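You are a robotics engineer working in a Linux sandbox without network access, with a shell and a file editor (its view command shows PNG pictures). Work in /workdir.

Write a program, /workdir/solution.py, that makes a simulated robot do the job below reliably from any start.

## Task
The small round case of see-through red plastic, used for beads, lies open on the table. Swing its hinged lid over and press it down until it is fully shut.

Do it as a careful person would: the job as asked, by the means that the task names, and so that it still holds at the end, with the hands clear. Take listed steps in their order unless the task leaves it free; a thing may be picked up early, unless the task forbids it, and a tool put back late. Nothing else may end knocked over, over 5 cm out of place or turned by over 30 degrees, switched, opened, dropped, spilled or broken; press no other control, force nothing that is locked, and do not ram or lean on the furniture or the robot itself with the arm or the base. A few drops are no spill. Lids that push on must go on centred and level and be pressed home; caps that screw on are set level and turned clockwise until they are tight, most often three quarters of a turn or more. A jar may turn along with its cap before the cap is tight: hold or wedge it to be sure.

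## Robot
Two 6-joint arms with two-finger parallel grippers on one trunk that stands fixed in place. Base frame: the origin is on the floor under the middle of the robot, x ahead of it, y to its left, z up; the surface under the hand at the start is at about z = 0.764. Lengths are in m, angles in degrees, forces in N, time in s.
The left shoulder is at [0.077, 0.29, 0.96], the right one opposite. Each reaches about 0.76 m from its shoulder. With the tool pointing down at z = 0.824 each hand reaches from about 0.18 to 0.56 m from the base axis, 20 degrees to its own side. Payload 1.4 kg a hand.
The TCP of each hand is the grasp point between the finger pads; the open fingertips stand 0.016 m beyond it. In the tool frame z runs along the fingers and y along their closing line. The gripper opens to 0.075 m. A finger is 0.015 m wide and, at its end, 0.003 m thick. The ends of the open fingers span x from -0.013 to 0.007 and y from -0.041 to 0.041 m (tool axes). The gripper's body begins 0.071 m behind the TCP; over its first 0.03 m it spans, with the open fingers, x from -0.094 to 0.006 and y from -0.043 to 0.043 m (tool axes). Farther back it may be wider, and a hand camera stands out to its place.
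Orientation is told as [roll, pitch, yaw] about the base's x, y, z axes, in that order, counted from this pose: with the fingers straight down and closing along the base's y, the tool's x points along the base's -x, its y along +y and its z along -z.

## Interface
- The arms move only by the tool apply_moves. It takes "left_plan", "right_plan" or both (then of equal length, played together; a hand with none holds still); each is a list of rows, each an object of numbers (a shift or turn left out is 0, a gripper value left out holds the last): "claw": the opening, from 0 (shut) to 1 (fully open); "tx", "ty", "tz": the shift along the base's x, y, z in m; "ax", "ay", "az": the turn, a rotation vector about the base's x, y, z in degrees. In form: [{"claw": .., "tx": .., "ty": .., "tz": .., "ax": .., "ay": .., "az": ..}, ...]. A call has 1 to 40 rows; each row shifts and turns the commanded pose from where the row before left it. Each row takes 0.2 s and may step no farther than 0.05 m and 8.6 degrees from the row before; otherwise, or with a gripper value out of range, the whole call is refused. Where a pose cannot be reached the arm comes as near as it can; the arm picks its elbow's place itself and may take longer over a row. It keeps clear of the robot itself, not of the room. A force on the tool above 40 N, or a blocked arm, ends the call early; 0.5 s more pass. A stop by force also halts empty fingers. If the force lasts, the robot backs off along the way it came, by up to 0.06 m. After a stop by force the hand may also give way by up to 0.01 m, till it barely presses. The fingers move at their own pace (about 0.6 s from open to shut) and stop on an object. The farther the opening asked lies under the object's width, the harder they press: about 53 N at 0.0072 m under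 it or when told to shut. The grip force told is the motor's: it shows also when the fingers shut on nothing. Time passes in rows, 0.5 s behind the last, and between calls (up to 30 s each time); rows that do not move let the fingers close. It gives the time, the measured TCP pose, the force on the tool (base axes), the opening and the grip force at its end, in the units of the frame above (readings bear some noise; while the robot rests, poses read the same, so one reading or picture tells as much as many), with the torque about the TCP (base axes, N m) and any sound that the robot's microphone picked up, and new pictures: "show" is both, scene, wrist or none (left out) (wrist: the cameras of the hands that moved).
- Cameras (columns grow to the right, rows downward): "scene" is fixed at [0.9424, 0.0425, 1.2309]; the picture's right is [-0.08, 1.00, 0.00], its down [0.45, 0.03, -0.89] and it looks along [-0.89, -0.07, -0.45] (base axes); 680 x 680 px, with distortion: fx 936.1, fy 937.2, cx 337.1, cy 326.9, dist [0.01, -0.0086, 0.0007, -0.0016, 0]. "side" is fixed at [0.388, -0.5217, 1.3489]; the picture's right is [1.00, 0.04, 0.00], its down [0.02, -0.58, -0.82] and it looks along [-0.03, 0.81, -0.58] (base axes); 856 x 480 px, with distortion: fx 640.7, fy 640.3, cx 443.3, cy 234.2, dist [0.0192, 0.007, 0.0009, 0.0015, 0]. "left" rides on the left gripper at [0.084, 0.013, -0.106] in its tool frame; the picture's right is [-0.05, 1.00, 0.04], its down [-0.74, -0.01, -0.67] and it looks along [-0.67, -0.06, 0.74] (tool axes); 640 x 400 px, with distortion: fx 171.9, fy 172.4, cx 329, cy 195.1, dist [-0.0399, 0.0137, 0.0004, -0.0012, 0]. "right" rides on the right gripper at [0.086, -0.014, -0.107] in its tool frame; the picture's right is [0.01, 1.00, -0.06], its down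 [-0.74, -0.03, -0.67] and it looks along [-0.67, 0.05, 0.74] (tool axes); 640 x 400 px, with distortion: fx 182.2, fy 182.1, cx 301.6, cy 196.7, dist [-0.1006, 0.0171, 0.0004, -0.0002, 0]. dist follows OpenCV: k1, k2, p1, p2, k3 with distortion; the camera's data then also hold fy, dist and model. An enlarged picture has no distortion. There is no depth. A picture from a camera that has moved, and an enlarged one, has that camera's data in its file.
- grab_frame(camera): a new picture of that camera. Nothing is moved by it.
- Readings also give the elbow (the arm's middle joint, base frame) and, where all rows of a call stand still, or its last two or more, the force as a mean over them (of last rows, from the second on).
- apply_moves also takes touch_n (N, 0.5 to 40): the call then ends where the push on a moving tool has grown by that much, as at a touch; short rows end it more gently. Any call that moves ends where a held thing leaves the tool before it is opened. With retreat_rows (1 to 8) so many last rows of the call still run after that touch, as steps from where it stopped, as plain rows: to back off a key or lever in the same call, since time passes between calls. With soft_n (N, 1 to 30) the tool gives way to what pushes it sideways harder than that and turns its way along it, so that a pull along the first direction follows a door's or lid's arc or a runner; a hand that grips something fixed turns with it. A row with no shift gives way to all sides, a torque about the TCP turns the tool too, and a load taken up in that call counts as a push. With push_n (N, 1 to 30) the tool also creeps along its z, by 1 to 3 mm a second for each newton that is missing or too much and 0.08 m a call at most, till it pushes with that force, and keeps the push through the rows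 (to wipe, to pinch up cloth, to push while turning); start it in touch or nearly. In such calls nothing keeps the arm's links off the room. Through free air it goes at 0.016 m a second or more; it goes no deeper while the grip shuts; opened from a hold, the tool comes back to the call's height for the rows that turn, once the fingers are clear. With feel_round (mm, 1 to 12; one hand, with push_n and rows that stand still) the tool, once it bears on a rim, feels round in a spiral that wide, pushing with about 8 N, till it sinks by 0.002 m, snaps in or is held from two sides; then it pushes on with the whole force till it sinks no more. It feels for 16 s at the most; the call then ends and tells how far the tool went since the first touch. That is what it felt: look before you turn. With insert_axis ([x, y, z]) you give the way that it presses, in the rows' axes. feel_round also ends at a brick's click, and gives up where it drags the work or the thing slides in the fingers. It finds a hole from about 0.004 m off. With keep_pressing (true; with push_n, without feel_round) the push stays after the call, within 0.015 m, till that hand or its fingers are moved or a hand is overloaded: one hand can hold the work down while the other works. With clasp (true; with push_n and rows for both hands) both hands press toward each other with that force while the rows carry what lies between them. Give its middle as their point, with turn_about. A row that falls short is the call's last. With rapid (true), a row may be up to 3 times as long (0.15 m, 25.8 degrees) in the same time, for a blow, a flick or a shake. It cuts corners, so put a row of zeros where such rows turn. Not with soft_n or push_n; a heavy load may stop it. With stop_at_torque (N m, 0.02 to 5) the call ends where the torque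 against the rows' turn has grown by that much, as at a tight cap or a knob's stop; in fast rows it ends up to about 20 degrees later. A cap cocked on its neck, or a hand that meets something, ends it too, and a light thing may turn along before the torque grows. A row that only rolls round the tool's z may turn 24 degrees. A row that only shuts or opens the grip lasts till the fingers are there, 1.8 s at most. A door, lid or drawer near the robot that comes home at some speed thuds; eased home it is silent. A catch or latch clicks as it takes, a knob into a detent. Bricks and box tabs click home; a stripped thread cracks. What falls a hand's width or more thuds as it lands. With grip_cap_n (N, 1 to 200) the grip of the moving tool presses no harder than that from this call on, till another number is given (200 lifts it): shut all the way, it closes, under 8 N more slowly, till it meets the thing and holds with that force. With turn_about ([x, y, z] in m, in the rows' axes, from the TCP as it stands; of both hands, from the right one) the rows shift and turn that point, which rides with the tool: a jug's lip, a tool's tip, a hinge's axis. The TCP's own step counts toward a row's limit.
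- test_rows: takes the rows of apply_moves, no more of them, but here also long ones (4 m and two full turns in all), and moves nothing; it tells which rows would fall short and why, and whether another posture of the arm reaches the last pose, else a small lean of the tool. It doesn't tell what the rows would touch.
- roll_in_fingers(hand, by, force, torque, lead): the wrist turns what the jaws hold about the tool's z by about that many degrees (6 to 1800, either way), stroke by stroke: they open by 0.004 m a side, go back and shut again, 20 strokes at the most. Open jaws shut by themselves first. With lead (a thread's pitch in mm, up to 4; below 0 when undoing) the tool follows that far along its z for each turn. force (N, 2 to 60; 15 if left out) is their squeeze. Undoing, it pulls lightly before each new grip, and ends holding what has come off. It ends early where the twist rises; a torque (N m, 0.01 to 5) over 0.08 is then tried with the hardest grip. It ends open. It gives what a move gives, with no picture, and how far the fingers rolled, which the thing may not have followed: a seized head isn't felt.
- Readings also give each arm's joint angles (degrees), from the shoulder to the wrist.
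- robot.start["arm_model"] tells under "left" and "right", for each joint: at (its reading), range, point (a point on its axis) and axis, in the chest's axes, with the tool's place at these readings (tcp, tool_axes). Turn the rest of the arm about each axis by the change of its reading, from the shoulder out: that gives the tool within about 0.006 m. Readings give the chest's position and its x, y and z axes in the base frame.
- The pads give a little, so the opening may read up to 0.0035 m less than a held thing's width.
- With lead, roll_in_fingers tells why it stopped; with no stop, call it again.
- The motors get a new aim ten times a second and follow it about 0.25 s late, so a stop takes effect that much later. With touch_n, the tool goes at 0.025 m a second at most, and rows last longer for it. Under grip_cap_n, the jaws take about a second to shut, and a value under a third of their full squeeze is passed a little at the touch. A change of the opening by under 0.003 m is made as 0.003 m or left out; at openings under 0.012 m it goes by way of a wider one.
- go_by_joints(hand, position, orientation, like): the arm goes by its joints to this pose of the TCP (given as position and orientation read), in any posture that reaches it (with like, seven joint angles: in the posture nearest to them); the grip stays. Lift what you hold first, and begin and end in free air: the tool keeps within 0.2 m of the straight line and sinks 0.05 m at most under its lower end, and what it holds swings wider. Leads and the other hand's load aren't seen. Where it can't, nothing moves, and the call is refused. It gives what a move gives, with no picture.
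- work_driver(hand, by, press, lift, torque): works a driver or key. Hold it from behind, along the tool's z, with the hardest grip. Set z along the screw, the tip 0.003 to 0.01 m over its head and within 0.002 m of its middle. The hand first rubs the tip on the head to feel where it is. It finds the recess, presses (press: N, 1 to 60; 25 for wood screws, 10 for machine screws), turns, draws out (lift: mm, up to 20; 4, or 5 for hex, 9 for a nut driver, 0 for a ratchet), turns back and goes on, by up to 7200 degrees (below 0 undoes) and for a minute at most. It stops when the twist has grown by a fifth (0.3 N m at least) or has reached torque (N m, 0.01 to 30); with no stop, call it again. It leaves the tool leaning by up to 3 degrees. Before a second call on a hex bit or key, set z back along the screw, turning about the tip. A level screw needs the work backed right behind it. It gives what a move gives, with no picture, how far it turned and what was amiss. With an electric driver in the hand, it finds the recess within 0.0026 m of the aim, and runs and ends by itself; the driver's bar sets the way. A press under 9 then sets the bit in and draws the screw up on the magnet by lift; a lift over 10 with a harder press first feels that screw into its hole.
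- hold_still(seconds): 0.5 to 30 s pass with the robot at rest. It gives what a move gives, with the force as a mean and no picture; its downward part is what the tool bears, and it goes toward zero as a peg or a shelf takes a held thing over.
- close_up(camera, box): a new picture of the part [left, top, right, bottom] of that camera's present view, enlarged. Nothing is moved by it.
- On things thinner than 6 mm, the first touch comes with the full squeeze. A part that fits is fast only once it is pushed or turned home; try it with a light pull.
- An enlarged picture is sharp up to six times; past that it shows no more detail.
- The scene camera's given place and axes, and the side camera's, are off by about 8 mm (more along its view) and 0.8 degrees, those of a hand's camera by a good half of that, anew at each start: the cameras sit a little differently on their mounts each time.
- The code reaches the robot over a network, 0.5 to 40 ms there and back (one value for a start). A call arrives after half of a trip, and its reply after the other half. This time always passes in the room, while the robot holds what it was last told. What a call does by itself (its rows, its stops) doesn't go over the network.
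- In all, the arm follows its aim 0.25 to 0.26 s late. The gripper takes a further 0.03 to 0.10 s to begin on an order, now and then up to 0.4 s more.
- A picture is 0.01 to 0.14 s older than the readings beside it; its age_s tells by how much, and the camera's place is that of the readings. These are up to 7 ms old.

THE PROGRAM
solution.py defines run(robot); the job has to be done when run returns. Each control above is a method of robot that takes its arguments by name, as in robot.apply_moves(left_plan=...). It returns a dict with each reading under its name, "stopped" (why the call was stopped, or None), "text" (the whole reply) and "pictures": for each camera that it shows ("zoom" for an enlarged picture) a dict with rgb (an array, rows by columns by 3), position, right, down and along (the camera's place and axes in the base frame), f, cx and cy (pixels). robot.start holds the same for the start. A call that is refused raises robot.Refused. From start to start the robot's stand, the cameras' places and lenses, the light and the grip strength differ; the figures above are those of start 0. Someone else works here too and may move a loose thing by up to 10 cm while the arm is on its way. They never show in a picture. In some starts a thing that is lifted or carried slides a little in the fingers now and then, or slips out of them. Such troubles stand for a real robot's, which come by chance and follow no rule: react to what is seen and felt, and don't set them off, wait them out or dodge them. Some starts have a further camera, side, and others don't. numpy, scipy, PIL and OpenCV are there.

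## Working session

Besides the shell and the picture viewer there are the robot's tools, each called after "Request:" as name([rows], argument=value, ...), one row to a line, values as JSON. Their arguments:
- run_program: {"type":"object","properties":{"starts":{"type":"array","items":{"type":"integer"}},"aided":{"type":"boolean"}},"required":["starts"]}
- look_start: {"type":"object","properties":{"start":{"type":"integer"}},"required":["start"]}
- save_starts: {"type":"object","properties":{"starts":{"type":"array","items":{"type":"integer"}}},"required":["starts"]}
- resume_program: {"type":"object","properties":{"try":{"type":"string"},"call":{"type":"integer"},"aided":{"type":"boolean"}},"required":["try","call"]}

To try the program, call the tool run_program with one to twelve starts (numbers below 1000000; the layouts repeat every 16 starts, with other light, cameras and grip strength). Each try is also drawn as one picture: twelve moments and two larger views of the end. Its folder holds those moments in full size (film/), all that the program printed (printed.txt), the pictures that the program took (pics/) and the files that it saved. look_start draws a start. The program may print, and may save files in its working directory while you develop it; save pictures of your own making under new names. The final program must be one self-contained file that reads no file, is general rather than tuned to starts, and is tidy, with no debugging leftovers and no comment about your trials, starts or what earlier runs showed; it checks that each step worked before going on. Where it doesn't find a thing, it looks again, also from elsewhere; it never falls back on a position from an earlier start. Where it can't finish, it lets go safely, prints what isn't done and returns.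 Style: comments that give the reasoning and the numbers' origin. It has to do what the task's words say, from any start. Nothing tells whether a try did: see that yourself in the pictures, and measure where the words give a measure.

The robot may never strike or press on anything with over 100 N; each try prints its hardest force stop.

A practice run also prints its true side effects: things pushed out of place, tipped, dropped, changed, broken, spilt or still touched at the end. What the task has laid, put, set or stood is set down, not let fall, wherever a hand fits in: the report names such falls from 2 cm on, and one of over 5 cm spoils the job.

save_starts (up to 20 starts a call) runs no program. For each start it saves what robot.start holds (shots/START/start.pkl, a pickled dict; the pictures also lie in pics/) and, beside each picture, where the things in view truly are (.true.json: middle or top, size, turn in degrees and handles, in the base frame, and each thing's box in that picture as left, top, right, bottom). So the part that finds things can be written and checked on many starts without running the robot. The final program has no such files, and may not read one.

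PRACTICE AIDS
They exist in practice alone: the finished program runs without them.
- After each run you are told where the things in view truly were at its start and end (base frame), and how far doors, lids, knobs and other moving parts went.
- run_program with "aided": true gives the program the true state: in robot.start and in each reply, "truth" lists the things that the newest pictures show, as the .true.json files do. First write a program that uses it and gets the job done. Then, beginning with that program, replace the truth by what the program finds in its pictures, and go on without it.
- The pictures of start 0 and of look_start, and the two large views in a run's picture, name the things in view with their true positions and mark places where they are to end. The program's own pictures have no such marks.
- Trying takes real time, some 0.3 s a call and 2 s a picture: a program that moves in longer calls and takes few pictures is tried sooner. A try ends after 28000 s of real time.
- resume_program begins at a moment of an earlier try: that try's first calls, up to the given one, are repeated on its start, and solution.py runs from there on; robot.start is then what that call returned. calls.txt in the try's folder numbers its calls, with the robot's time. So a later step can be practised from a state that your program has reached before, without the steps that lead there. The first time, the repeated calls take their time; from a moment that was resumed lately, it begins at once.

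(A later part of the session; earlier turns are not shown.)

View /workdir/runs/021_start1009/film.png

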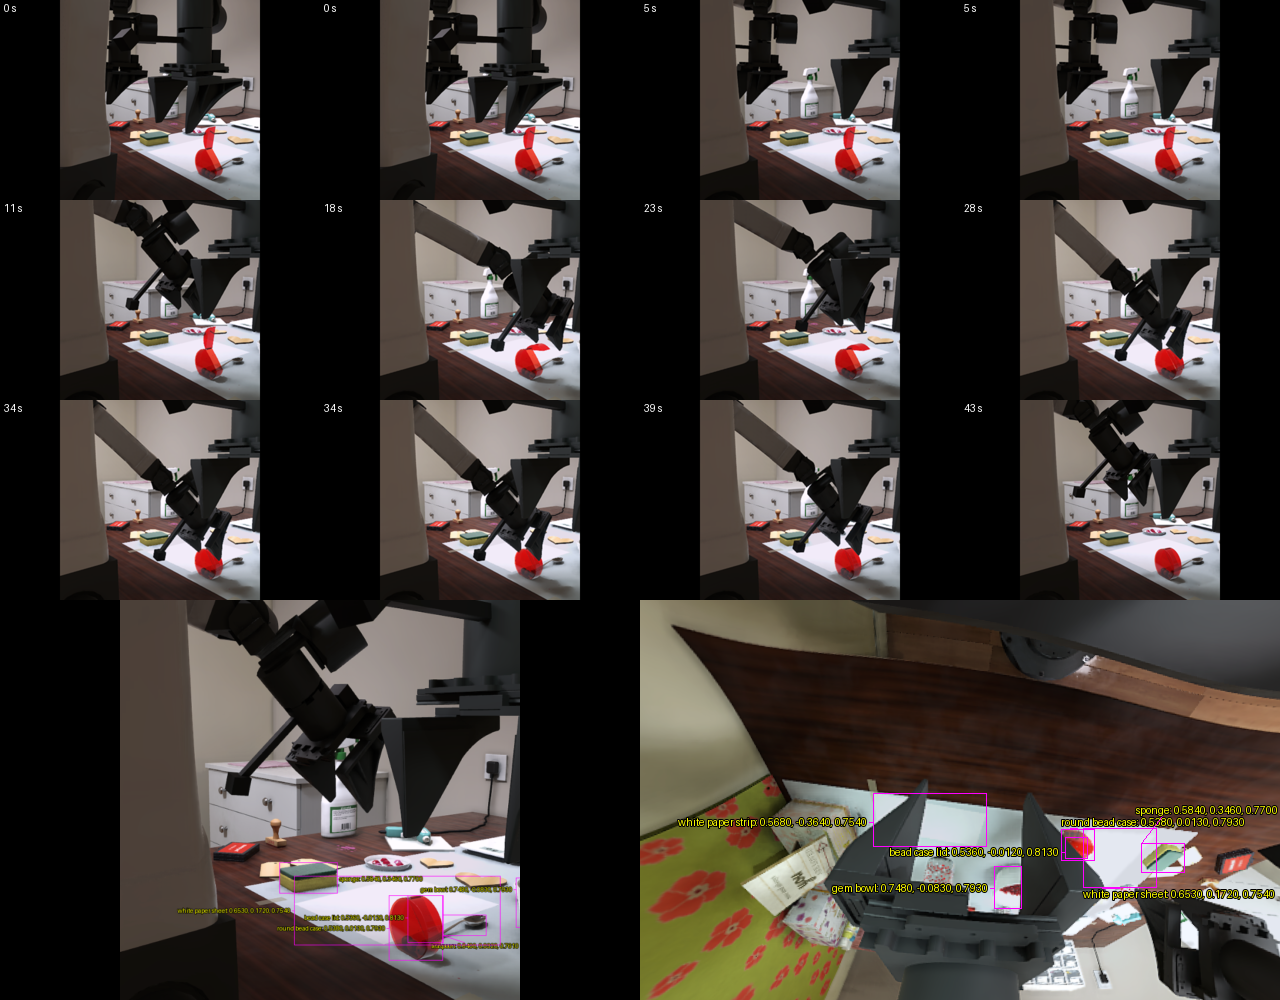

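Request:
run_program(starts=[52004,73013,91014,140023,260001,333002,410019,555553,620018,777777,868686,999983])

```text
start 52004: the program ran to its end; ended at 39 s after 31 calls; force stops 0; side effects: none; picture: runs/022_start52004/film.png
truly, at the start (base frame, m): bead case lid middle [0.482, -0.029, 0.869], turned to 117.6 degrees (shut 0.0, open 130.0); round bead case middle [0.482, -0.023, 0.799], turned -90.0 degrees; sponge middle [0.49, 0.325, 0.776]; white paper sheet middle [0.599, 0.136, 0.76], its own corners [[0.454, 0.237, 0.76], [0.464, 0.022, 0.76], [0.743, 0.034, 0.76], [0.733, 0.25, 0.76]], 100% lying open; teaspoon middle [0.582, -0.004, 0.767], turned 2.0 degrees; white paper strip middle [0.499, -0.399, 0.76], its own corners [[0.448, -0.257, 0.76], [0.426, -0.531, 0.76], [0.551, -0.541, 0.76], [0.572, -0.266, 0.76]], 100% lying open; plywood gift tag middle [0.483, 0.43, 0.761], turned -72.0 degrees; gem bowl middle [0.697, -0.086, 0.799], turned -92.0 degrees
truly, at the end (base frame, m): bead case lid middle [0.482, -0.05, 0.818], turned to -0.0 degrees (shut 0.0, open 130.0); round bead case middle [0.481, -0.025, 0.799], turned -88.0 degrees; teaspoon middle [0.582, -0.004, 0.767], turned 2.0 degrees; sponge middle [0.49, 0.325, 0.776]; plywood gift tag middle [0.483, 0.43, 0.761], turned -72.0 degrees; gem bowl middle [0.697, -0.086, 0.799], turned -92.0 degrees; white paper sheet middle [0.599, 0.136, 0.76], its own corners [[0.454, 0.237, 0.76], [0.464, 0.022, 0.76], [0.743, 0.034, 0.76], [0.733, 0.25, 0.76]], 100% lying open; white paper strip middle [0.499, -0.399, 0.76], its own corners [[0.448, -0.257, 0.76], [0.426, -0.531, 0.76], [0.551, -0.541, 0.76], [0.572, -0.266, 0.76]], 100% lying open; ink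 pad lid middle [0.491, 0.601, 0.776], turned to -0.0 degrees (shut 0.0, open 180.0)
truly, parts that move: bead case lid turns from 0 (shut) to 130 (open) degrees: 117.6 at the start, -0 to 117.6 on the way, -0 at the end; ink pad lid turns from 0 (shut) to 180 (open) degrees: -0 at the start, -0 to -0 on the way, -0 at the end
The catch clicked.
Done: the lid is shut (seen at 0.1 degrees).

start 73013: the program ran to its end; ended at 40 s after 31 calls; force stops 0; side effects: none; picture: runs/022_start73013/film.png
truly, at the start (base frame, m): bead case lid middle [0.517, -0.011, 0.863], turned to 125.0 degrees (shut 0.0, open 130.0); round bead case middle [0.517, -0.01, 0.792], turned -90.0 degrees; white paper strip middle [0.538, -0.385, 0.753], its own corners [[0.485, -0.243, 0.753], [0.466, -0.518, 0.753], [0.591, -0.526, 0.753], [0.609, -0.252, 0.753]], 100% lying open; white paper sheet middle [0.631, 0.15, 0.753], its own corners [[0.486, 0.251, 0.753], [0.498, 0.035, 0.753], [0.777, 0.05, 0.753], [0.765, 0.266, 0.753]], 100% lying open; teaspoon middle [0.622, -0.01, 0.76], turned -8.0 degrees
truly, at the end (base frame, m): bead case lid middle [0.517, -0.035, 0.812], turned to -0.0 degrees (shut 0.0, open 130.0); round bead case middle [0.517, -0.01, 0.792], turned -89.0 degrees; teaspoon middle [0.622, -0.01, 0.76], turned -8.0 degrees; gem bowl middle [0.718, -0.121, 0.793], turned -36.0 degrees; white paper sheet middle [0.631, 0.15, 0.753], its own corners [[0.486, 0.251, 0.753], [0.498, 0.035, 0.753], [0.777, 0.05, 0.753], [0.765, 0.266, 0.753]], 100% lying open; white paper strip middle [0.538, -0.385, 0.753], its own corners [[0.485, -0.243, 0.753], [0.466, -0.518, 0.753], [0.591, -0.526, 0.753], [0.609, -0.252, 0.753]],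 100% lying open; sponge middle [0.615, 0.323, 0.77]; plywood gift tag middle [0.582, 0.45, 0.755], turned -95.0 degrees
truly, parts that move: bead case lid turns from 0 (shut) to 130 (open) degrees: 125 at the start, -0 to 125 on the way, -0 at the end
The catch clicked.
Done: the lid is shut (seen at -0.1 degrees).

start 91014: the program ran to its end; ended at 40 s after 31 calls; force stops 0; side effects: none; picture: runs/022_start91014/film.png
truly, at the start (base frame, m): bead case lid middle [0.514, -0.025, 0.87], turned to 115.0 degrees (shut 0.0, open 130.0); round bead case middle [0.514, -0.018, 0.8], turned -96.0 degrees; wooden bead middle [0.513, -0.033, 0.772], turned -86.0 degrees; wooden bead middle [0.516, -0.002, 0.772], turned -87.0 degrees; wooden bead middle [0.513, -0.018, 0.772], turned -85.0 degrees; white paper strip middle [0.497, -0.392, 0.761], its own corners [[0.456, -0.247, 0.761], [0.415, -0.519, 0.761], [0.539, -0.537, 0.761], [0.579, -0.265, 0.761]], 100% lying open; white paper sheet middle [0.645, 0.13, 0.761], its own corners [[0.511, 0.244, 0.761], [0.5, 0.029, 0.761], [0.779, 0.015, 0.761], [0.789, 0.231, 0.761]], 100% lying open; teaspoon middle [0.616, -0.008, 0.768], turned -4.0 degrees; sponge middle [0.586, 0.336, 0.777]
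truly, at the end (base frame, m): bead case lid middle [0.514, -0.042, 0.82], turned to -0.0 degrees (shut 0.0, open 130.0); round bead case middle [0.516, -0.017, 0.8], turned -96.0 degrees; wooden bead middle [0.515, -0.033, 0.772], turned -99.0 degrees; wooden bead middle [0.516, -0.017, 0.772], turned -110.0 degrees; wooden bead middle [0.519, -0.001, 0.772], turned -91.0 degrees; teaspoon middle [0.616, -0.008, 0.768], turned -4.0 degrees; gem bowl middle [0.714, -0.117, 0.8], turned -77.0 degrees; white paper sheet middle [0.645, 0.13, 0.761], its own corners [[0.511, 0.244, 0.761], [0.5, 0.029, 0.761], [0.779, 0.015, 0.761], [0.789, 0.231, 0.761]], 100% lying open; sponge middle [0.586, 0.336, 0.777]; plywood gift tag middle [0.54, 0.446, 0.763], turned -124.0 degrees; white paper strip middle [0.497, -0.392, 0.761], its own corners [[0.456, -0.247, 0.761], [0.415, -0.519, 0.761], [0.539, -0.537, 0.761], [0.579, -0.265, 0.761]], 100% lying open; LED tea light middle [0.831, -0.066, 0.779], turned -58.0 degrees
truly, parts that move: bead case lid turns from 0 (shut) to 130 (open) degrees: 115 at the start, -0 to 115 on the way, -0 at the end
The catch clicked.
Done: the lid is shut (seen at 0.1 degrees).

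start 140023: the program ran to its end; ended at 40 s after 31 calls; force stops 0; side effects: none; picture: runs/022_start140023/film.png
truly, at the start (base frame, m): bead case lid middle [0.52, -0.041, 0.866], turned to 125.0 degrees (shut 0.0, open 130.0); round bead case middle [0.52, -0.04, 0.795], turned -95.0 degrees; wooden bead middle [0.519, -0.04, 0.767], turned -84.0 degrees; wooden bead middle [0.52, -0.056, 0.767], turned -85.0 degrees; white paper strip middle [0.509, -0.416, 0.757], its own corners [[0.469, -0.27, 0.757], [0.426, -0.542, 0.757], [0.549, -0.561, 0.757], [0.592, -0.29, 0.757]], 100% lying open; white paper sheet middle [0.649, 0.11, 0.757], its own corners [[0.513, 0.222, 0.757], [0.506, 0.006, 0.757], [0.785, -0.003, 0.757], [0.791, 0.213, 0.757]], 100% lying open; sponge middle [0.604, 0.315, 0.773]; teaspoon middle [0.622, -0.029, 0.764], turned -3.0 degrees; plywood gift tag middle [0.558, 0.414, 0.758], turned -142.0 degrees
truly, at the end (base frame, m): bead case lid middle [0.521, -0.065, 0.815], turned to -0.0 degrees (shut 0.0, open 130.0); round bead case middle [0.523, -0.04, 0.795], turned -95.0 degrees; wooden bead middle [0.523, -0.055, 0.767], turned -125.0 degrees; wooden bead middle [0.525, -0.039, 0.767], turned -124.0 degrees; teaspoon middle [0.622, -0.029, 0.764], turned -3.0 degrees; gem bowl middle [0.735, -0.108, 0.796], turned -95.0 degrees; white paper sheet middle [0.649, 0.11, 0.757], its own corners [[0.513, 0.222, 0.757], [0.506, 0.006, 0.757], [0.785, -0.003, 0.757], [0.791, 0.213, 0.757]], 100% lying open; plywood gift tag middle [0.558, 0.414, 0.758], turned -142.0 degrees; white paper strip middle [0.509, -0.416, 0.757], its own corners [[0.469, -0.27, 0.757], [0.426, -0.542, 0.757], [0.549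, -0.561, 0.757], [0.592, -0.29, 0.757]], 100% lying open; sponge middle [0.604, 0.315, 0.773]
truly, parts that move: bead case lid turns from 0 (shut) to 130 (open) degrees: 125 at the start, -0 to 125 on the way, -0 at the end
The catch clicked.
Done: the lid is shut (seen at -0.2 degrees).

start 260001: the program ran to its end; ended at 41 s after 33 calls; force stops 0; side effects: none; picture: runs/022_start260001/film.png
truly, at the start (base frame, m): bead case lid middle [0.541, 0.012, 0.864], turned to 130.0 degrees (shut 0.0, open 130.0); round bead case middle [0.541, 0.01, 0.793], turned -89.0 degrees; white paper strip middle [0.568, -0.364, 0.754], its own corners [[0.512, -0.224, 0.754], [0.498, -0.498, 0.754], [0.623, -0.505, 0.754], [0.637, -0.23, 0.754]], 100% lying open
truly, at the end (base frame, m): bead case lid middle [0.539, -0.013, 0.813], turned to -0.0 degrees (shut 0.0, open 130.0); round bead case middle [0.539, 0.012, 0.793], turned -92.0 degrees; teaspoon middle [0.64, 0.032, 0.761], turned 3.0 degrees; white paper sheet middle [0.653, 0.172, 0.754], its own corners [[0.506, 0.27, 0.754], [0.521, 0.055, 0.754], [0.799, 0.075, 0.754], [0.784, 0.29, 0.754]], 100% lying open; sponge middle [0.584, 0.346, 0.77]; gem bowl middle [0.748, -0.083, 0.793], turned -110.0 degrees; white paper strip middle [0.568, -0.364, 0.754], its own corners [[0.512, -0.224, 0.754], [0.498, -0.498, 0.754], [0.623, -0.505, 0.754], [0.637, -0.23, 0.754]], 100% lying open
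truly, parts that move: bead case lid turns from 0 (shut) to 130 (open) degrees: 130 at the start, -0 to 130 on the way, -0 at the end
The catch clicked.
Done: the lid is shut (seen at -0.1 degrees).

start 333002: the program ran to its end; ended at 40 s after 31 calls; force stops 0; side effects: none; picture: runs/022_start333002/film.png
truly, at the start (base frame, m): bead case lid middle [0.474, -0.049, 0.871], turned to 125.0 degrees (shut 0.0, open 130.0); round bead case middle [0.474, -0.048, 0.8], turned -93.0 degrees; white paper strip middle [0.476, -0.424, 0.761], its own corners [[0.43, -0.28, 0.761], [0.398, -0.553, 0.761], [0.522, -0.568, 0.761], [0.554, -0.295, 0.761]], 100% lying open; white paper sheet middle [0.597, 0.106, 0.761], its own corners [[0.457, 0.214, 0.761], [0.458, -0.002, 0.761], [0.737, -0.002, 0.761], [0.736, 0.214, 0.761]], 100% lying open; teaspoon middle [0.575, -0.033, 0.768], turned -1.0 degrees; gem bowl middle [0.679, -0.158, 0.801], turned -65.0 degrees; sponge middle [0.542, 0.32, 0.778]; heart print vase middle [0.679, -0.393, 0.834], turned -93.0 degrees
truly, at the end (base frame, m): bead case lid middle [0.473, -0.074, 0.82], turned to -0.0 degrees (shut 0.0, open 130.0); round bead case middle [0.473, -0.049, 0.8], turned -91.0 degrees; teaspoon middle [0.575, -0.033, 0.768], turned -1.0 degrees; sponge middle [0.542, 0.32, 0.778]; gem bowl middle [0.679, -0.158, 0.801], turned -65.0 degrees; plywood gift tag middle [0.495, 0.434, 0.763], turned -135.0 degrees; white paper sheet middle [0.597, 0.106, 0.761], its own corners [[0.457, 0.214, 0.761], [0.458, -0.002, 0.761], [0.737, -0.002, 0.761], [0.736, 0.214, 0.761]], 100% lying open; white paper strip middle [0.476, -0.424, 0.761], its own corners [[0.43, -0.28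, 0.761], [0.398, -0.553, 0.761], [0.522, -0.568, 0.761], [0.554, -0.295, 0.761]], 100% lying open; ink pad lid middle [0.508, 0.576, 0.778], turned to -0.0 degrees (shut 0.0, open 180.0); ink pad middle [0.509, 0.576, 0.768], turned -93.0 degrees; heart print vase middle [0.679, -0.393, 0.834], turned -93.0 degrees
truly, parts that move: bead case lid turns from 0 (shut) to 130 (open) degrees: 125 at the start, -0 to 125 on the way, -0 at the end; ink pad lid turns from 0 (shut) to 180 (open) degrees: -0 at the start, -0 to -0 on the way, -0 at the end
The catch clicked.
Done: the lid is shut (seen at 0.0 degrees).

start 410019: the program ran to its end; ended at 38 s after 31 calls; force stops 0; side effects: none; picture: runs/022_start410019/film.png
truly, at the start (base frame, m): bead case lid middle [0.506, 0.068, 0.875], turned to 118.8 degrees (shut 0.0, open 130.0); round bead case middle [0.506, 0.072, 0.805], turned -83.0 degrees; wooden bead middle [0.504, 0.088, 0.777], turned -75.0 degrees; wooden bead middle [0.508, 0.057, 0.777], turned -73.0 degrees; wooden bead middle [0.504, 0.072, 0.776], turned -73.0 degrees; sponge middle [0.474, 0.423, 0.782]; white paper sheet middle [0.601, 0.245, 0.766], its own corners [[0.445, 0.327, 0.766], [0.482, 0.115, 0.766], [0.757, 0.162, 0.766], [0.72, 0.375, 0.766]], 100% lying open; white paper strip middle [0.57, -0.298, 0.766], its own corners [[0.501, -0.164, 0.766], [0.514, -0.438, 0.766], [0.639, -0.432, 0.766], [0.626, -0.157, 0.766]], 100% lying open; teaspoon middle [0.603, 0.104, 0.773], turned 9.0 degrees
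truly, at the end (base frame, m): bead case lid middle [0.508, 0.048, 0.825], turned to -0.0 degrees (shut 0.0, open 130.0); round bead case middle [0.506, 0.073, 0.805], turned -84.0 degrees; wooden bead middle [0.504, 0.089, 0.777], turned -73.0 degrees; wooden bead middle [0.504, 0.073, 0.776], turned -71.0 degrees; wooden bead middle [0.508, 0.057, 0.777], turned -71.0 degrees; teaspoon middle [0.603, 0.104, 0.773], turned 9.0 degrees; white paper sheet middle [0.601, 0.245, 0.766], its own corners [[0.445, 0.327, 0.766], [0.482, 0.115, 0.766], [0.757, 0.162, 0.766], [0.72, 0.375, 0.766]], 100% lying open; sponge middle [0.474, 0.423, 0.782]; white paper strip middle [0.57, -0.298, 0.766], its own corners [[0.501, -0.164, 0.766], [0.514, -0.438, 0.766], [0.639, -0.432, 0.766], [0.626, -0.157, 0.766]], 100% lying open; gem bowl middle [0.731, 0.008, 0.805], turned -96.0 degrees; paint dish middle [0.809, 0.161, 0.779], turned -105.0 degrees
truly, parts that move: bead case lid turns from 0 (shut) to 130 (open) degrees: 118.8 at the start, -0 to 118.8 on the way, -0 at the end
The catch clicked.
Done: the lid is shut (seen at -0.2 degrees).

start 555553: the program ran to its end; ended at 40 s after 33 calls; force stops 0; side effects: none; picture: runs/022_start555553/film.png
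truly, at the start (base frame, m): bead case lid middle [0.541, 0.012, 0.864], turned to 130.0 degrees (shut 0.0, open 130.0); round bead case middle [0.541, 0.01, 0.793], turned -89.0 degrees; white paper strip middle [0.568, -0.364, 0.754], its own corners [[0.512, -0.224, 0.754], [0.498, -0.498, 0.754], [0.623, -0.505, 0.754], [0.637, -0.23, 0.754]], 100% lying open; teaspoon middle [0.64, 0.032, 0.761], turned 3.0 degrees
truly, at the end (base frame, m): bead case lid middle [0.54, -0.014, 0.813], turned to -0.0 degrees (shut 0.0, open 130.0); round bead case middle [0.541, 0.011, 0.793], turned -93.0 degrees; teaspoon middle [0.64, 0.032, 0.761], turned 3.0 degrees; white paper sheet middle [0.653, 0.172, 0.754], its own corners [[0.506, 0.27, 0.754], [0.521, 0.055, 0.754], [0.799, 0.075, 0.754], [0.784, 0.29, 0.754]], 100% lying open; sponge middle [0.584, 0.346, 0.77]; gem bowl middle [0.748, -0.083, 0.793], turned -110.0 degrees; white paper strip middle [0.568, -0.364, 0.754], its own corners [[0.512, -0.224, 0.754], [0.498, -0.498, 0.754], [0.623, -0.505, 0.754], [0.637, -0.23, 0.754]], 100% lying open
truly, parts that move: bead case lid turns from 0 (shut) to 130 (open) degrees: 130 at the start, -0 to 130 on the way, -0 at the end
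The catch clicked.
Done: the lid is shut (seen at 0.0 degrees).

start 620018: the program ran to its end; ended at 40 s after 31 calls; force stops 0; side effects: none; picture: runs/022_start620018/film.png
truly, at the start (base frame, m): bead case lid middle [0.542, -0.078, 0.863], turned to 121.1 degrees (shut 0.0, open 130.0); round bead case middle [0.543, -0.075, 0.792], turned -96.0 degrees; sponge middle [0.561, 0.259, 0.769]
truly, at the end (base frame, m): bead case lid middle [0.541, -0.1, 0.812], turned to -0.0 degrees (shut 0.0, open 130.0); round bead case middle [0.542, -0.075, 0.792], turned -94.0 degrees; teaspoon middle [0.644, -0.065, 0.76], turned -4.0 degrees; gem bowl middle [0.744, -0.16, 0.792], turned -101.0 degrees; sponge middle [0.561, 0.259, 0.769]; white paper sheet middle [0.674, 0.072, 0.753], its own corners [[0.54, 0.188, 0.753], [0.529, -0.028, 0.753], [0.807, -0.043, 0.753], [0.819, 0.173, 0.753]], 100% lying open; white paper strip middle [0.523, -0.45, 0.753], its own corners [[0.486, -0.303, 0.753], [0.438, -0.574, 0.753], [0.561, -0.596, 0.753], [0.609, -0.325, 0.753]], 100% lying open; plywood gift tag middle [0.598, 0.408, 0.755], turned -50.0 degrees
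truly, parts that move: bead case lid turns from 0 (shut) to 130 (open) degrees: 121.1 at the start, -0 to 121.1 on the way, -0 at the end
The catch clicked.
Done: the lid is shut (seen at -0.4 degrees).

start 777777: the program ran to its end; ended at 42 s after 34 calls; force stops 0; side effects: none; picture: runs/022_start777777/film.png
truly, at the start (base frame, m): bead case lid middle [0.541, 0.012, 0.864], turned to 130.0 degrees (shut 0.0, open 130.0); round bead case middle [0.541, 0.01, 0.793], turned -89.0 degrees; sponge middle [0.585, 0.346, 0.77]; white paper sheet middle [0.653, 0.172, 0.754], its own corners [[0.506, 0.27, 0.754], [0.521, 0.055, 0.754], [0.8, 0.074, 0.754], [0.784, 0.29, 0.754]], 100% lying open; teaspoon middle [0.64, 0.032, 0.761], turned 3.0 degrees
truly, at the end (base frame, m): bead case lid middle [0.537, -0.011, 0.813], turned to -0.0 degrees (shut 0.0, open 130.0); round bead case middle [0.538, 0.014, 0.793], turned -94.0 degrees; teaspoon middle [0.64, 0.032, 0.761], turned 3.0 degrees; white paper sheet middle [0.653, 0.172, 0.754], its own corners [[0.506, 0.27, 0.754], [0.521, 0.055, 0.754], [0.8, 0.074, 0.754], [0.784, 0.29, 0.754]], 100% lying open; sponge middle [0.585, 0.346, 0.77]; gem bowl middle [0.748, -0.083, 0.793], turned -110.0 degrees; white paper strip middle [0.568, -0.364, 0.754], its own corners [[0.512, -0.224, 0.754], [0.498, -0.499, 0.754], [0.623, -0.505, 0.754], [0.637, -0.23, 0.754]], 100% lying open
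truly, parts that move: bead case lid turns from 0 (shut) to 130 (open) degrees: 130 at the start, -0 to 130 on the way, -0 at the end
The catch clicked.
Done: the lid is shut (seen at -0.2 degrees).

start 868686: the program ran to its end; ended at 41 s after 31 calls; force stops 0; side effects: none; picture: runs/022_start868686/film.png
truly, at the start (base frame, m): bead case lid middle [0.475, -0.028, 0.875], turned to 125.0 degrees (shut 0.0, open 130.0); round bead case middle [0.476, -0.026, 0.804], turned -92.0 degrees; white paper sheet middle [0.597, 0.129, 0.765], its own corners [[0.457, 0.235, 0.765], [0.459, 0.019, 0.765], [0.738, 0.022, 0.765], [0.736, 0.238, 0.765]], 100% lying open; teaspoon middle [0.576, -0.011, 0.772], turned 0.0 degrees; sponge middle [0.54, 0.364, 0.781]; white paper strip middle [0.48, -0.401, 0.765], its own corners [[0.435, -0.257, 0.765], [0.401, -0.53, 0.765], [0.525, -0.546, 0.765], [0.559, -0.273, 0.765]], 100% lying open; plywood gift tag middle [0.465, 0.429, 0.767], turned -74.0 degrees
truly, at the end (base frame, m): bead case lid middle [0.475, -0.052, 0.824], turned to -0.0 degrees (shut 0.0, open 130.0); round bead case middle [0.475, -0.027, 0.804], turned -90.0 degrees; teaspoon middle [0.576, -0.011, 0.772], turned 0.0 degrees; plywood gift tag middle [0.465, 0.429, 0.767], turned -74.0 degrees; gem bowl middle [0.675, -0.104, 0.804], turned -114.0 degrees; sponge middle [0.54, 0.364, 0.781]; white paper sheet middle [0.597, 0.129, 0.765], its own corners [[0.457, 0.235, 0.765], [0.459, 0.019, 0.765], [0.738, 0.022, 0.765], [0.736, 0.238, 0.765]], 100% lying open; white paper strip middle [0.48, -0.401, 0.765], its own corners [[0.435, -0.257, 0.765], [0.401, -0.53, 0.765], [0.525, -0.546, 0.765], [0.559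, -0.273, 0.765]], 100% lying open; ink pad lid middle [0.505, 0.598, 0.782], turned to -0.0 degrees (shut 0.0, open 180.0)
truly, parts that move: bead case lid turns from 0 (shut) to 130 (open) degrees: 125 at the start, -0 to 125 on the way, -0 at the end; ink pad lid turns from 0 (shut) to 180 (open) degrees: -0 at the start, -0 to -0 on the way, -0 at the end
The catch clicked.
Done: the lid is shut (seen at 0.0 degrees).

start 999983: the program ran to its end; ended at 41 s after 31 calls; force stops 0; side effects: none; picture: runs/022_start999983/film.png
truly, at the start (base frame, m): bead case lid middle [0.512, -0.012, 0.875], turned to 130.0 degrees (shut 0.0, open 130.0); round bead case middle [0.512, -0.014, 0.804], turned -92.0 degrees; wooden bead middle [0.513, 0.002, 0.776], turned -83.0 degrees; wooden bead middle [0.51, -0.014, 0.776], turned -81.0 degrees; wooden bead middle [0.512, -0.029, 0.776], turned -82.0 degrees; white paper strip middle [0.519, -0.389, 0.766], its own corners [[0.468, -0.247, 0.766], [0.445, -0.521, 0.766], [0.57, -0.531, 0.766], [0.593, -0.257, 0.766]], 100% lying open; sponge middle [0.542, 0.331, 0.782]; white paper sheet middle [0.632, 0.143, 0.766], its own corners [[0.49, 0.248, 0.766], [0.495, 0.032, 0.766], [0.774, 0.038, 0.766], [0.769, 0.254, 0.766]], 100% lying open; teaspoon middle [0.619, -0.018, 0.772], turned 8.0 degrees
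truly, at the end (base frame, m): bead case lid middle [0.51, -0.042, 0.824], turned to -0.0 degrees (shut 0.0, open 130.0); round bead case middle [0.511, -0.017, 0.804], turned -91.0 degrees; wooden bead middle [0.511, -0.032, 0.776], turned -81.0 degrees; wooden bead middle [0.509, -0.016, 0.776], turned -79.0 degrees; wooden bead middle [0.512, 0.0, 0.776], turned -88.0 degrees; teaspoon middle [0.619, -0.018, 0.772], turned 8.0 degrees; gem bowl middle [0.698, -0.119, 0.805], turned -62.0 degrees; sponge middle [0.542, 0.331, 0.782]; white paper sheet middle [0.632, 0.143, 0.766], its own corners [[0.49, 0.248, 0.766], [0.495, 0.032, 0.766], [0.774, 0.038, 0.766], [0.769, 0.254, 0.766]], 100% lying open; plywood gift tag middle [0.496, 0.469, 0.767], turned -110.0 degrees; white paper strip middle [0.519, -0.389, 0.766], its own corners [[0.468, -0.247, 0.766], [0.445, -0.521, 0.766], [0.57, -0.531, 0.766], [0.593, -0.257, 0.766]], 100% lying open; LED tea light middle [0.806, -0.054, 0.783], turned -121.0 degrees; heart print vase middle [0.713, -0.349, 0.838], turned -83.0 degrees
truly, parts that move: bead case lid turns from 0 (shut) to 130 (open) degrees: 130 at the start, -0 to 130 on the way, -0 at the end
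The catch clicked.
Done: the lid is shut (seen at -0.4 degrees).
```

```bash
cd /workdir && cmp solution.py dev/sol.py && for d in runs/022*; do ls $d/pics | grep -c side; done | tr '\n' ' '; echo; grep -nE '#|"""' solution.py | grep -iE 'start [0-9]|trial|tries|run [0-9]|debug|todo|fake'; sed -n '/    def look(self/,$p' solution.py
```

```text
2 2 2 2 2 2 2 2 2 2 2 2 
    def look(self, doubt=0.018):
        """Measure the case anew with the hand's camera, within doubt (m) of where it was."""
        hand = self.hand
        view = hand.close_up(self.hinge - 0.02 * UP, 0.07 + doubt)
        # Against a dark ground a far camera misses the lid, and may mistake the mouth's end.
        ends = (0, 180) if self.measured is None else (0,)
        guesses = [np.r_[self.hinge - HINGE, self.case[3:]] + [0, 0, 0, 0, 0, end + yaw, 0]
                   for end in ends for yaw in (0, -15, 15)]
        shifts = grid(*[span(doubt, 0.006)] * 3)
        case = self.case = find_case(view, guesses, shifts, self.least_open(), hand.fingers())
        if case is None:
            raise Setback("the case is no longer where it was seen")
        # The case's seeming lean is the error in the hand's read orientation; taken out,
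        # the way from the tips to the hinge is the one that the arm truly has to go.
        axes = turn("xyz", case[3:6])
        way = (case[:3] + axes @ HINGE - hand.tips) @ axes
        self.measured, self.hinge = case, hand.tips + turn("z", case[5]) @ way

    def look_again(self):
        """With the fingers around the lid, the hand can't follow a case that has been moved."""
        before = self.hinge
        self.look()
        if np.linalg.norm(self.hinge - before) > LID_HALF:
            raise Setback("the case has shifted under the hand")

    def approach(self):
        """Stop short of the case, and measure it within twice a far camera's worst error."""
        self.hand.move(self.viewpoint(0.06, 0, TRAVEL), speed=0.15)
        self.hand.confirm_aim()
        # The grip steps by 0.003 at least, so it gets to its width from a narrower one.
        for gap in (WORK_GAP - 0.005, WORK_GAP):
            self.hand.grip(gap)
        if self.hand.camera_error is None:
            self.hand.calibrate()
        self.look(doubt=0.048)
        if not self.choose_lean(self.hand):
            raise Setback("the case stands beyond this hand's reach")

    def swing_lid(self):
        """Lower the open hand astride the lid, and draw its rear finger over the hinge."""
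        way = np.array(SWING) - [WORK_GAP / 2, 0]
        self.hand.move(self.viewpoint(0, way[0, 0], CLEAR), self.viewpoint(0, *way[0]), speed=0.08)
        self.look_again()
        self.hand.move(*[self.pose(0, *point) for point in way], speed=0.025)
        self.hand.move(self.pose(0, way[-1, 0], CLEAR), speed=0.08)

    def check_swing(self):
        self.hand.move(self.viewpoint(0.02, 0, CLEAR), speed=0.08)
        self.look()
        if self.case[6] > LID_OVER:
            raise Setback(f"the lid swung only to {self.case[6]:.0f} degrees")

    def sink_to(self, height):
        """Go on down over the hinge. Friction keeps a sinking arm a steady way behind its aim."""
        tips, axes = self.pose(0, 0, height)
        self.hand.move((tips + self.hand.aim[0] - self.hand.tips, axes), speed=0.03)
        self.look_again()

    def straddle(self):
        """Set the tips on lid and body; on its way the one finger lowers the lid to its catch."""
        self.hand.clicked = False
        self.hand.move(self.pose(0, 0, CLEAR), self.pose(0, 0, HOVER))
        self.sink_to(0.0)
        self.sink_to(SEAT)
        along, across, height = self.tips_from_hinge()
        if abs(along) > 0.6 * BODY_HALF or abs(across) > 0.008 or height > SEAT + 0.012:
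            raise Setback("the fingertips didn't land on the middle of the rim")

    def press_lid(self):
        """Bear down and squeeze until the catch clicks."""
        hand, spot, firm = self.hand, self.hand.tips, False
        # The lid's snap can take the squeeze off as well as a slip; the click tells which.
        with contextlib.suppress(LostHold):
            for load in (3, 6):
                hand.bear_down(load, spot)
            for load, gap in PRESS:
                hand.bear_down(load, spot)
                hand.grip(gap)
                if hand.clicked:
                    break
            else:
                firm = hand.squeeze > 35        # well over the 25 N of a stiff catch
            hand.bear_down(6, spot)             # what a single row can unwind
        self.latched = hand.clicked or firm
        print("The catch clicked." if hand.clicked else "No click was heard.")

    def let_go(self):
        """Open, and rise just enough to see that the case stays behind."""
        hand = self.hand
        hand.release()
        tips, axes = hand.aim
        # Friction keeps the hand about 0.01 short of either.
        low, high = (tips - 0.008 * UP, axes), (tips + 0.03 * UP, axes)
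        for tries_left in (2, 1, 0):
            hand.move(high, speed=0.03)
            self.look()
            if self.tips_from_hinge()[2] > WEDGED + 0.004:
                return
            # It hangs wedged between the tips: set it down, and squeeze them up off its rim.
            hand.move(low, speed=0.02)
            if tries_left:
                with contextlib.suppress(LostHold):
                    hand.grip(PRESS[-1][1])
                    hand.move(high, speed=0.01)
                hand.release()
        raise Stuck("the case stands on the table, but the open fingers are wedged on it")

    def is_shut(self):
        """The last degree or two in the catch don't show for sure, so the click has to agree."""
        return self.latched and self.case[6] < LID_SHUT

    def attempt(self):
        if self.case is None:
            self.locate()
        self.choose_hand()
        self.approach()
        if self.case[6] > LID_OVER:
            self.swing_lid()
        self.check_swing()
        if not self.is_shut():
            self.straddle()
            self.press_lid()
            self.let_go()
        if not self.is_shut():
            raise Setback(f"the lid isn't home yet (seen at {self.case[6]:.1f} degrees)")

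    def withdraw(self):
        """Take any load off, open, rise clear of the case and draw back from it."""
        hand, self.hand = self.hand, None
        if hand is None:
            return
        try:
            hand.release()
            high = np.r_[hand.tips[:2], self.hinge[2] + TRAVEL]
            hand.move((high, hand.axes),
                      (high + [-0.08, 0.05 * OUTWARD[hand.side], 0.02], hand.axes), speed=0.1)
        except (Setback, self.robot.Refused) as trouble:
            print(f"The {hand.side} hand couldn't draw back: {trouble}")


def run(robot):
    job = Job(robot)
    for _ in range(6):
        try:
            job.attempt()
        except Stuck as trouble:
            print(f"Not done: {trouble}.")
            return
        except (Setback, robot.Refused) as trouble:
            print(f"Setback: {trouble}")
            job.withdraw()
        else:
            job.withdraw()
            print(f"Done: the lid is shut (seen at {job.case[6]:.1f} degrees).")
            return
    print("Not done: the lid of the bead case was not seen to be shut.")
```

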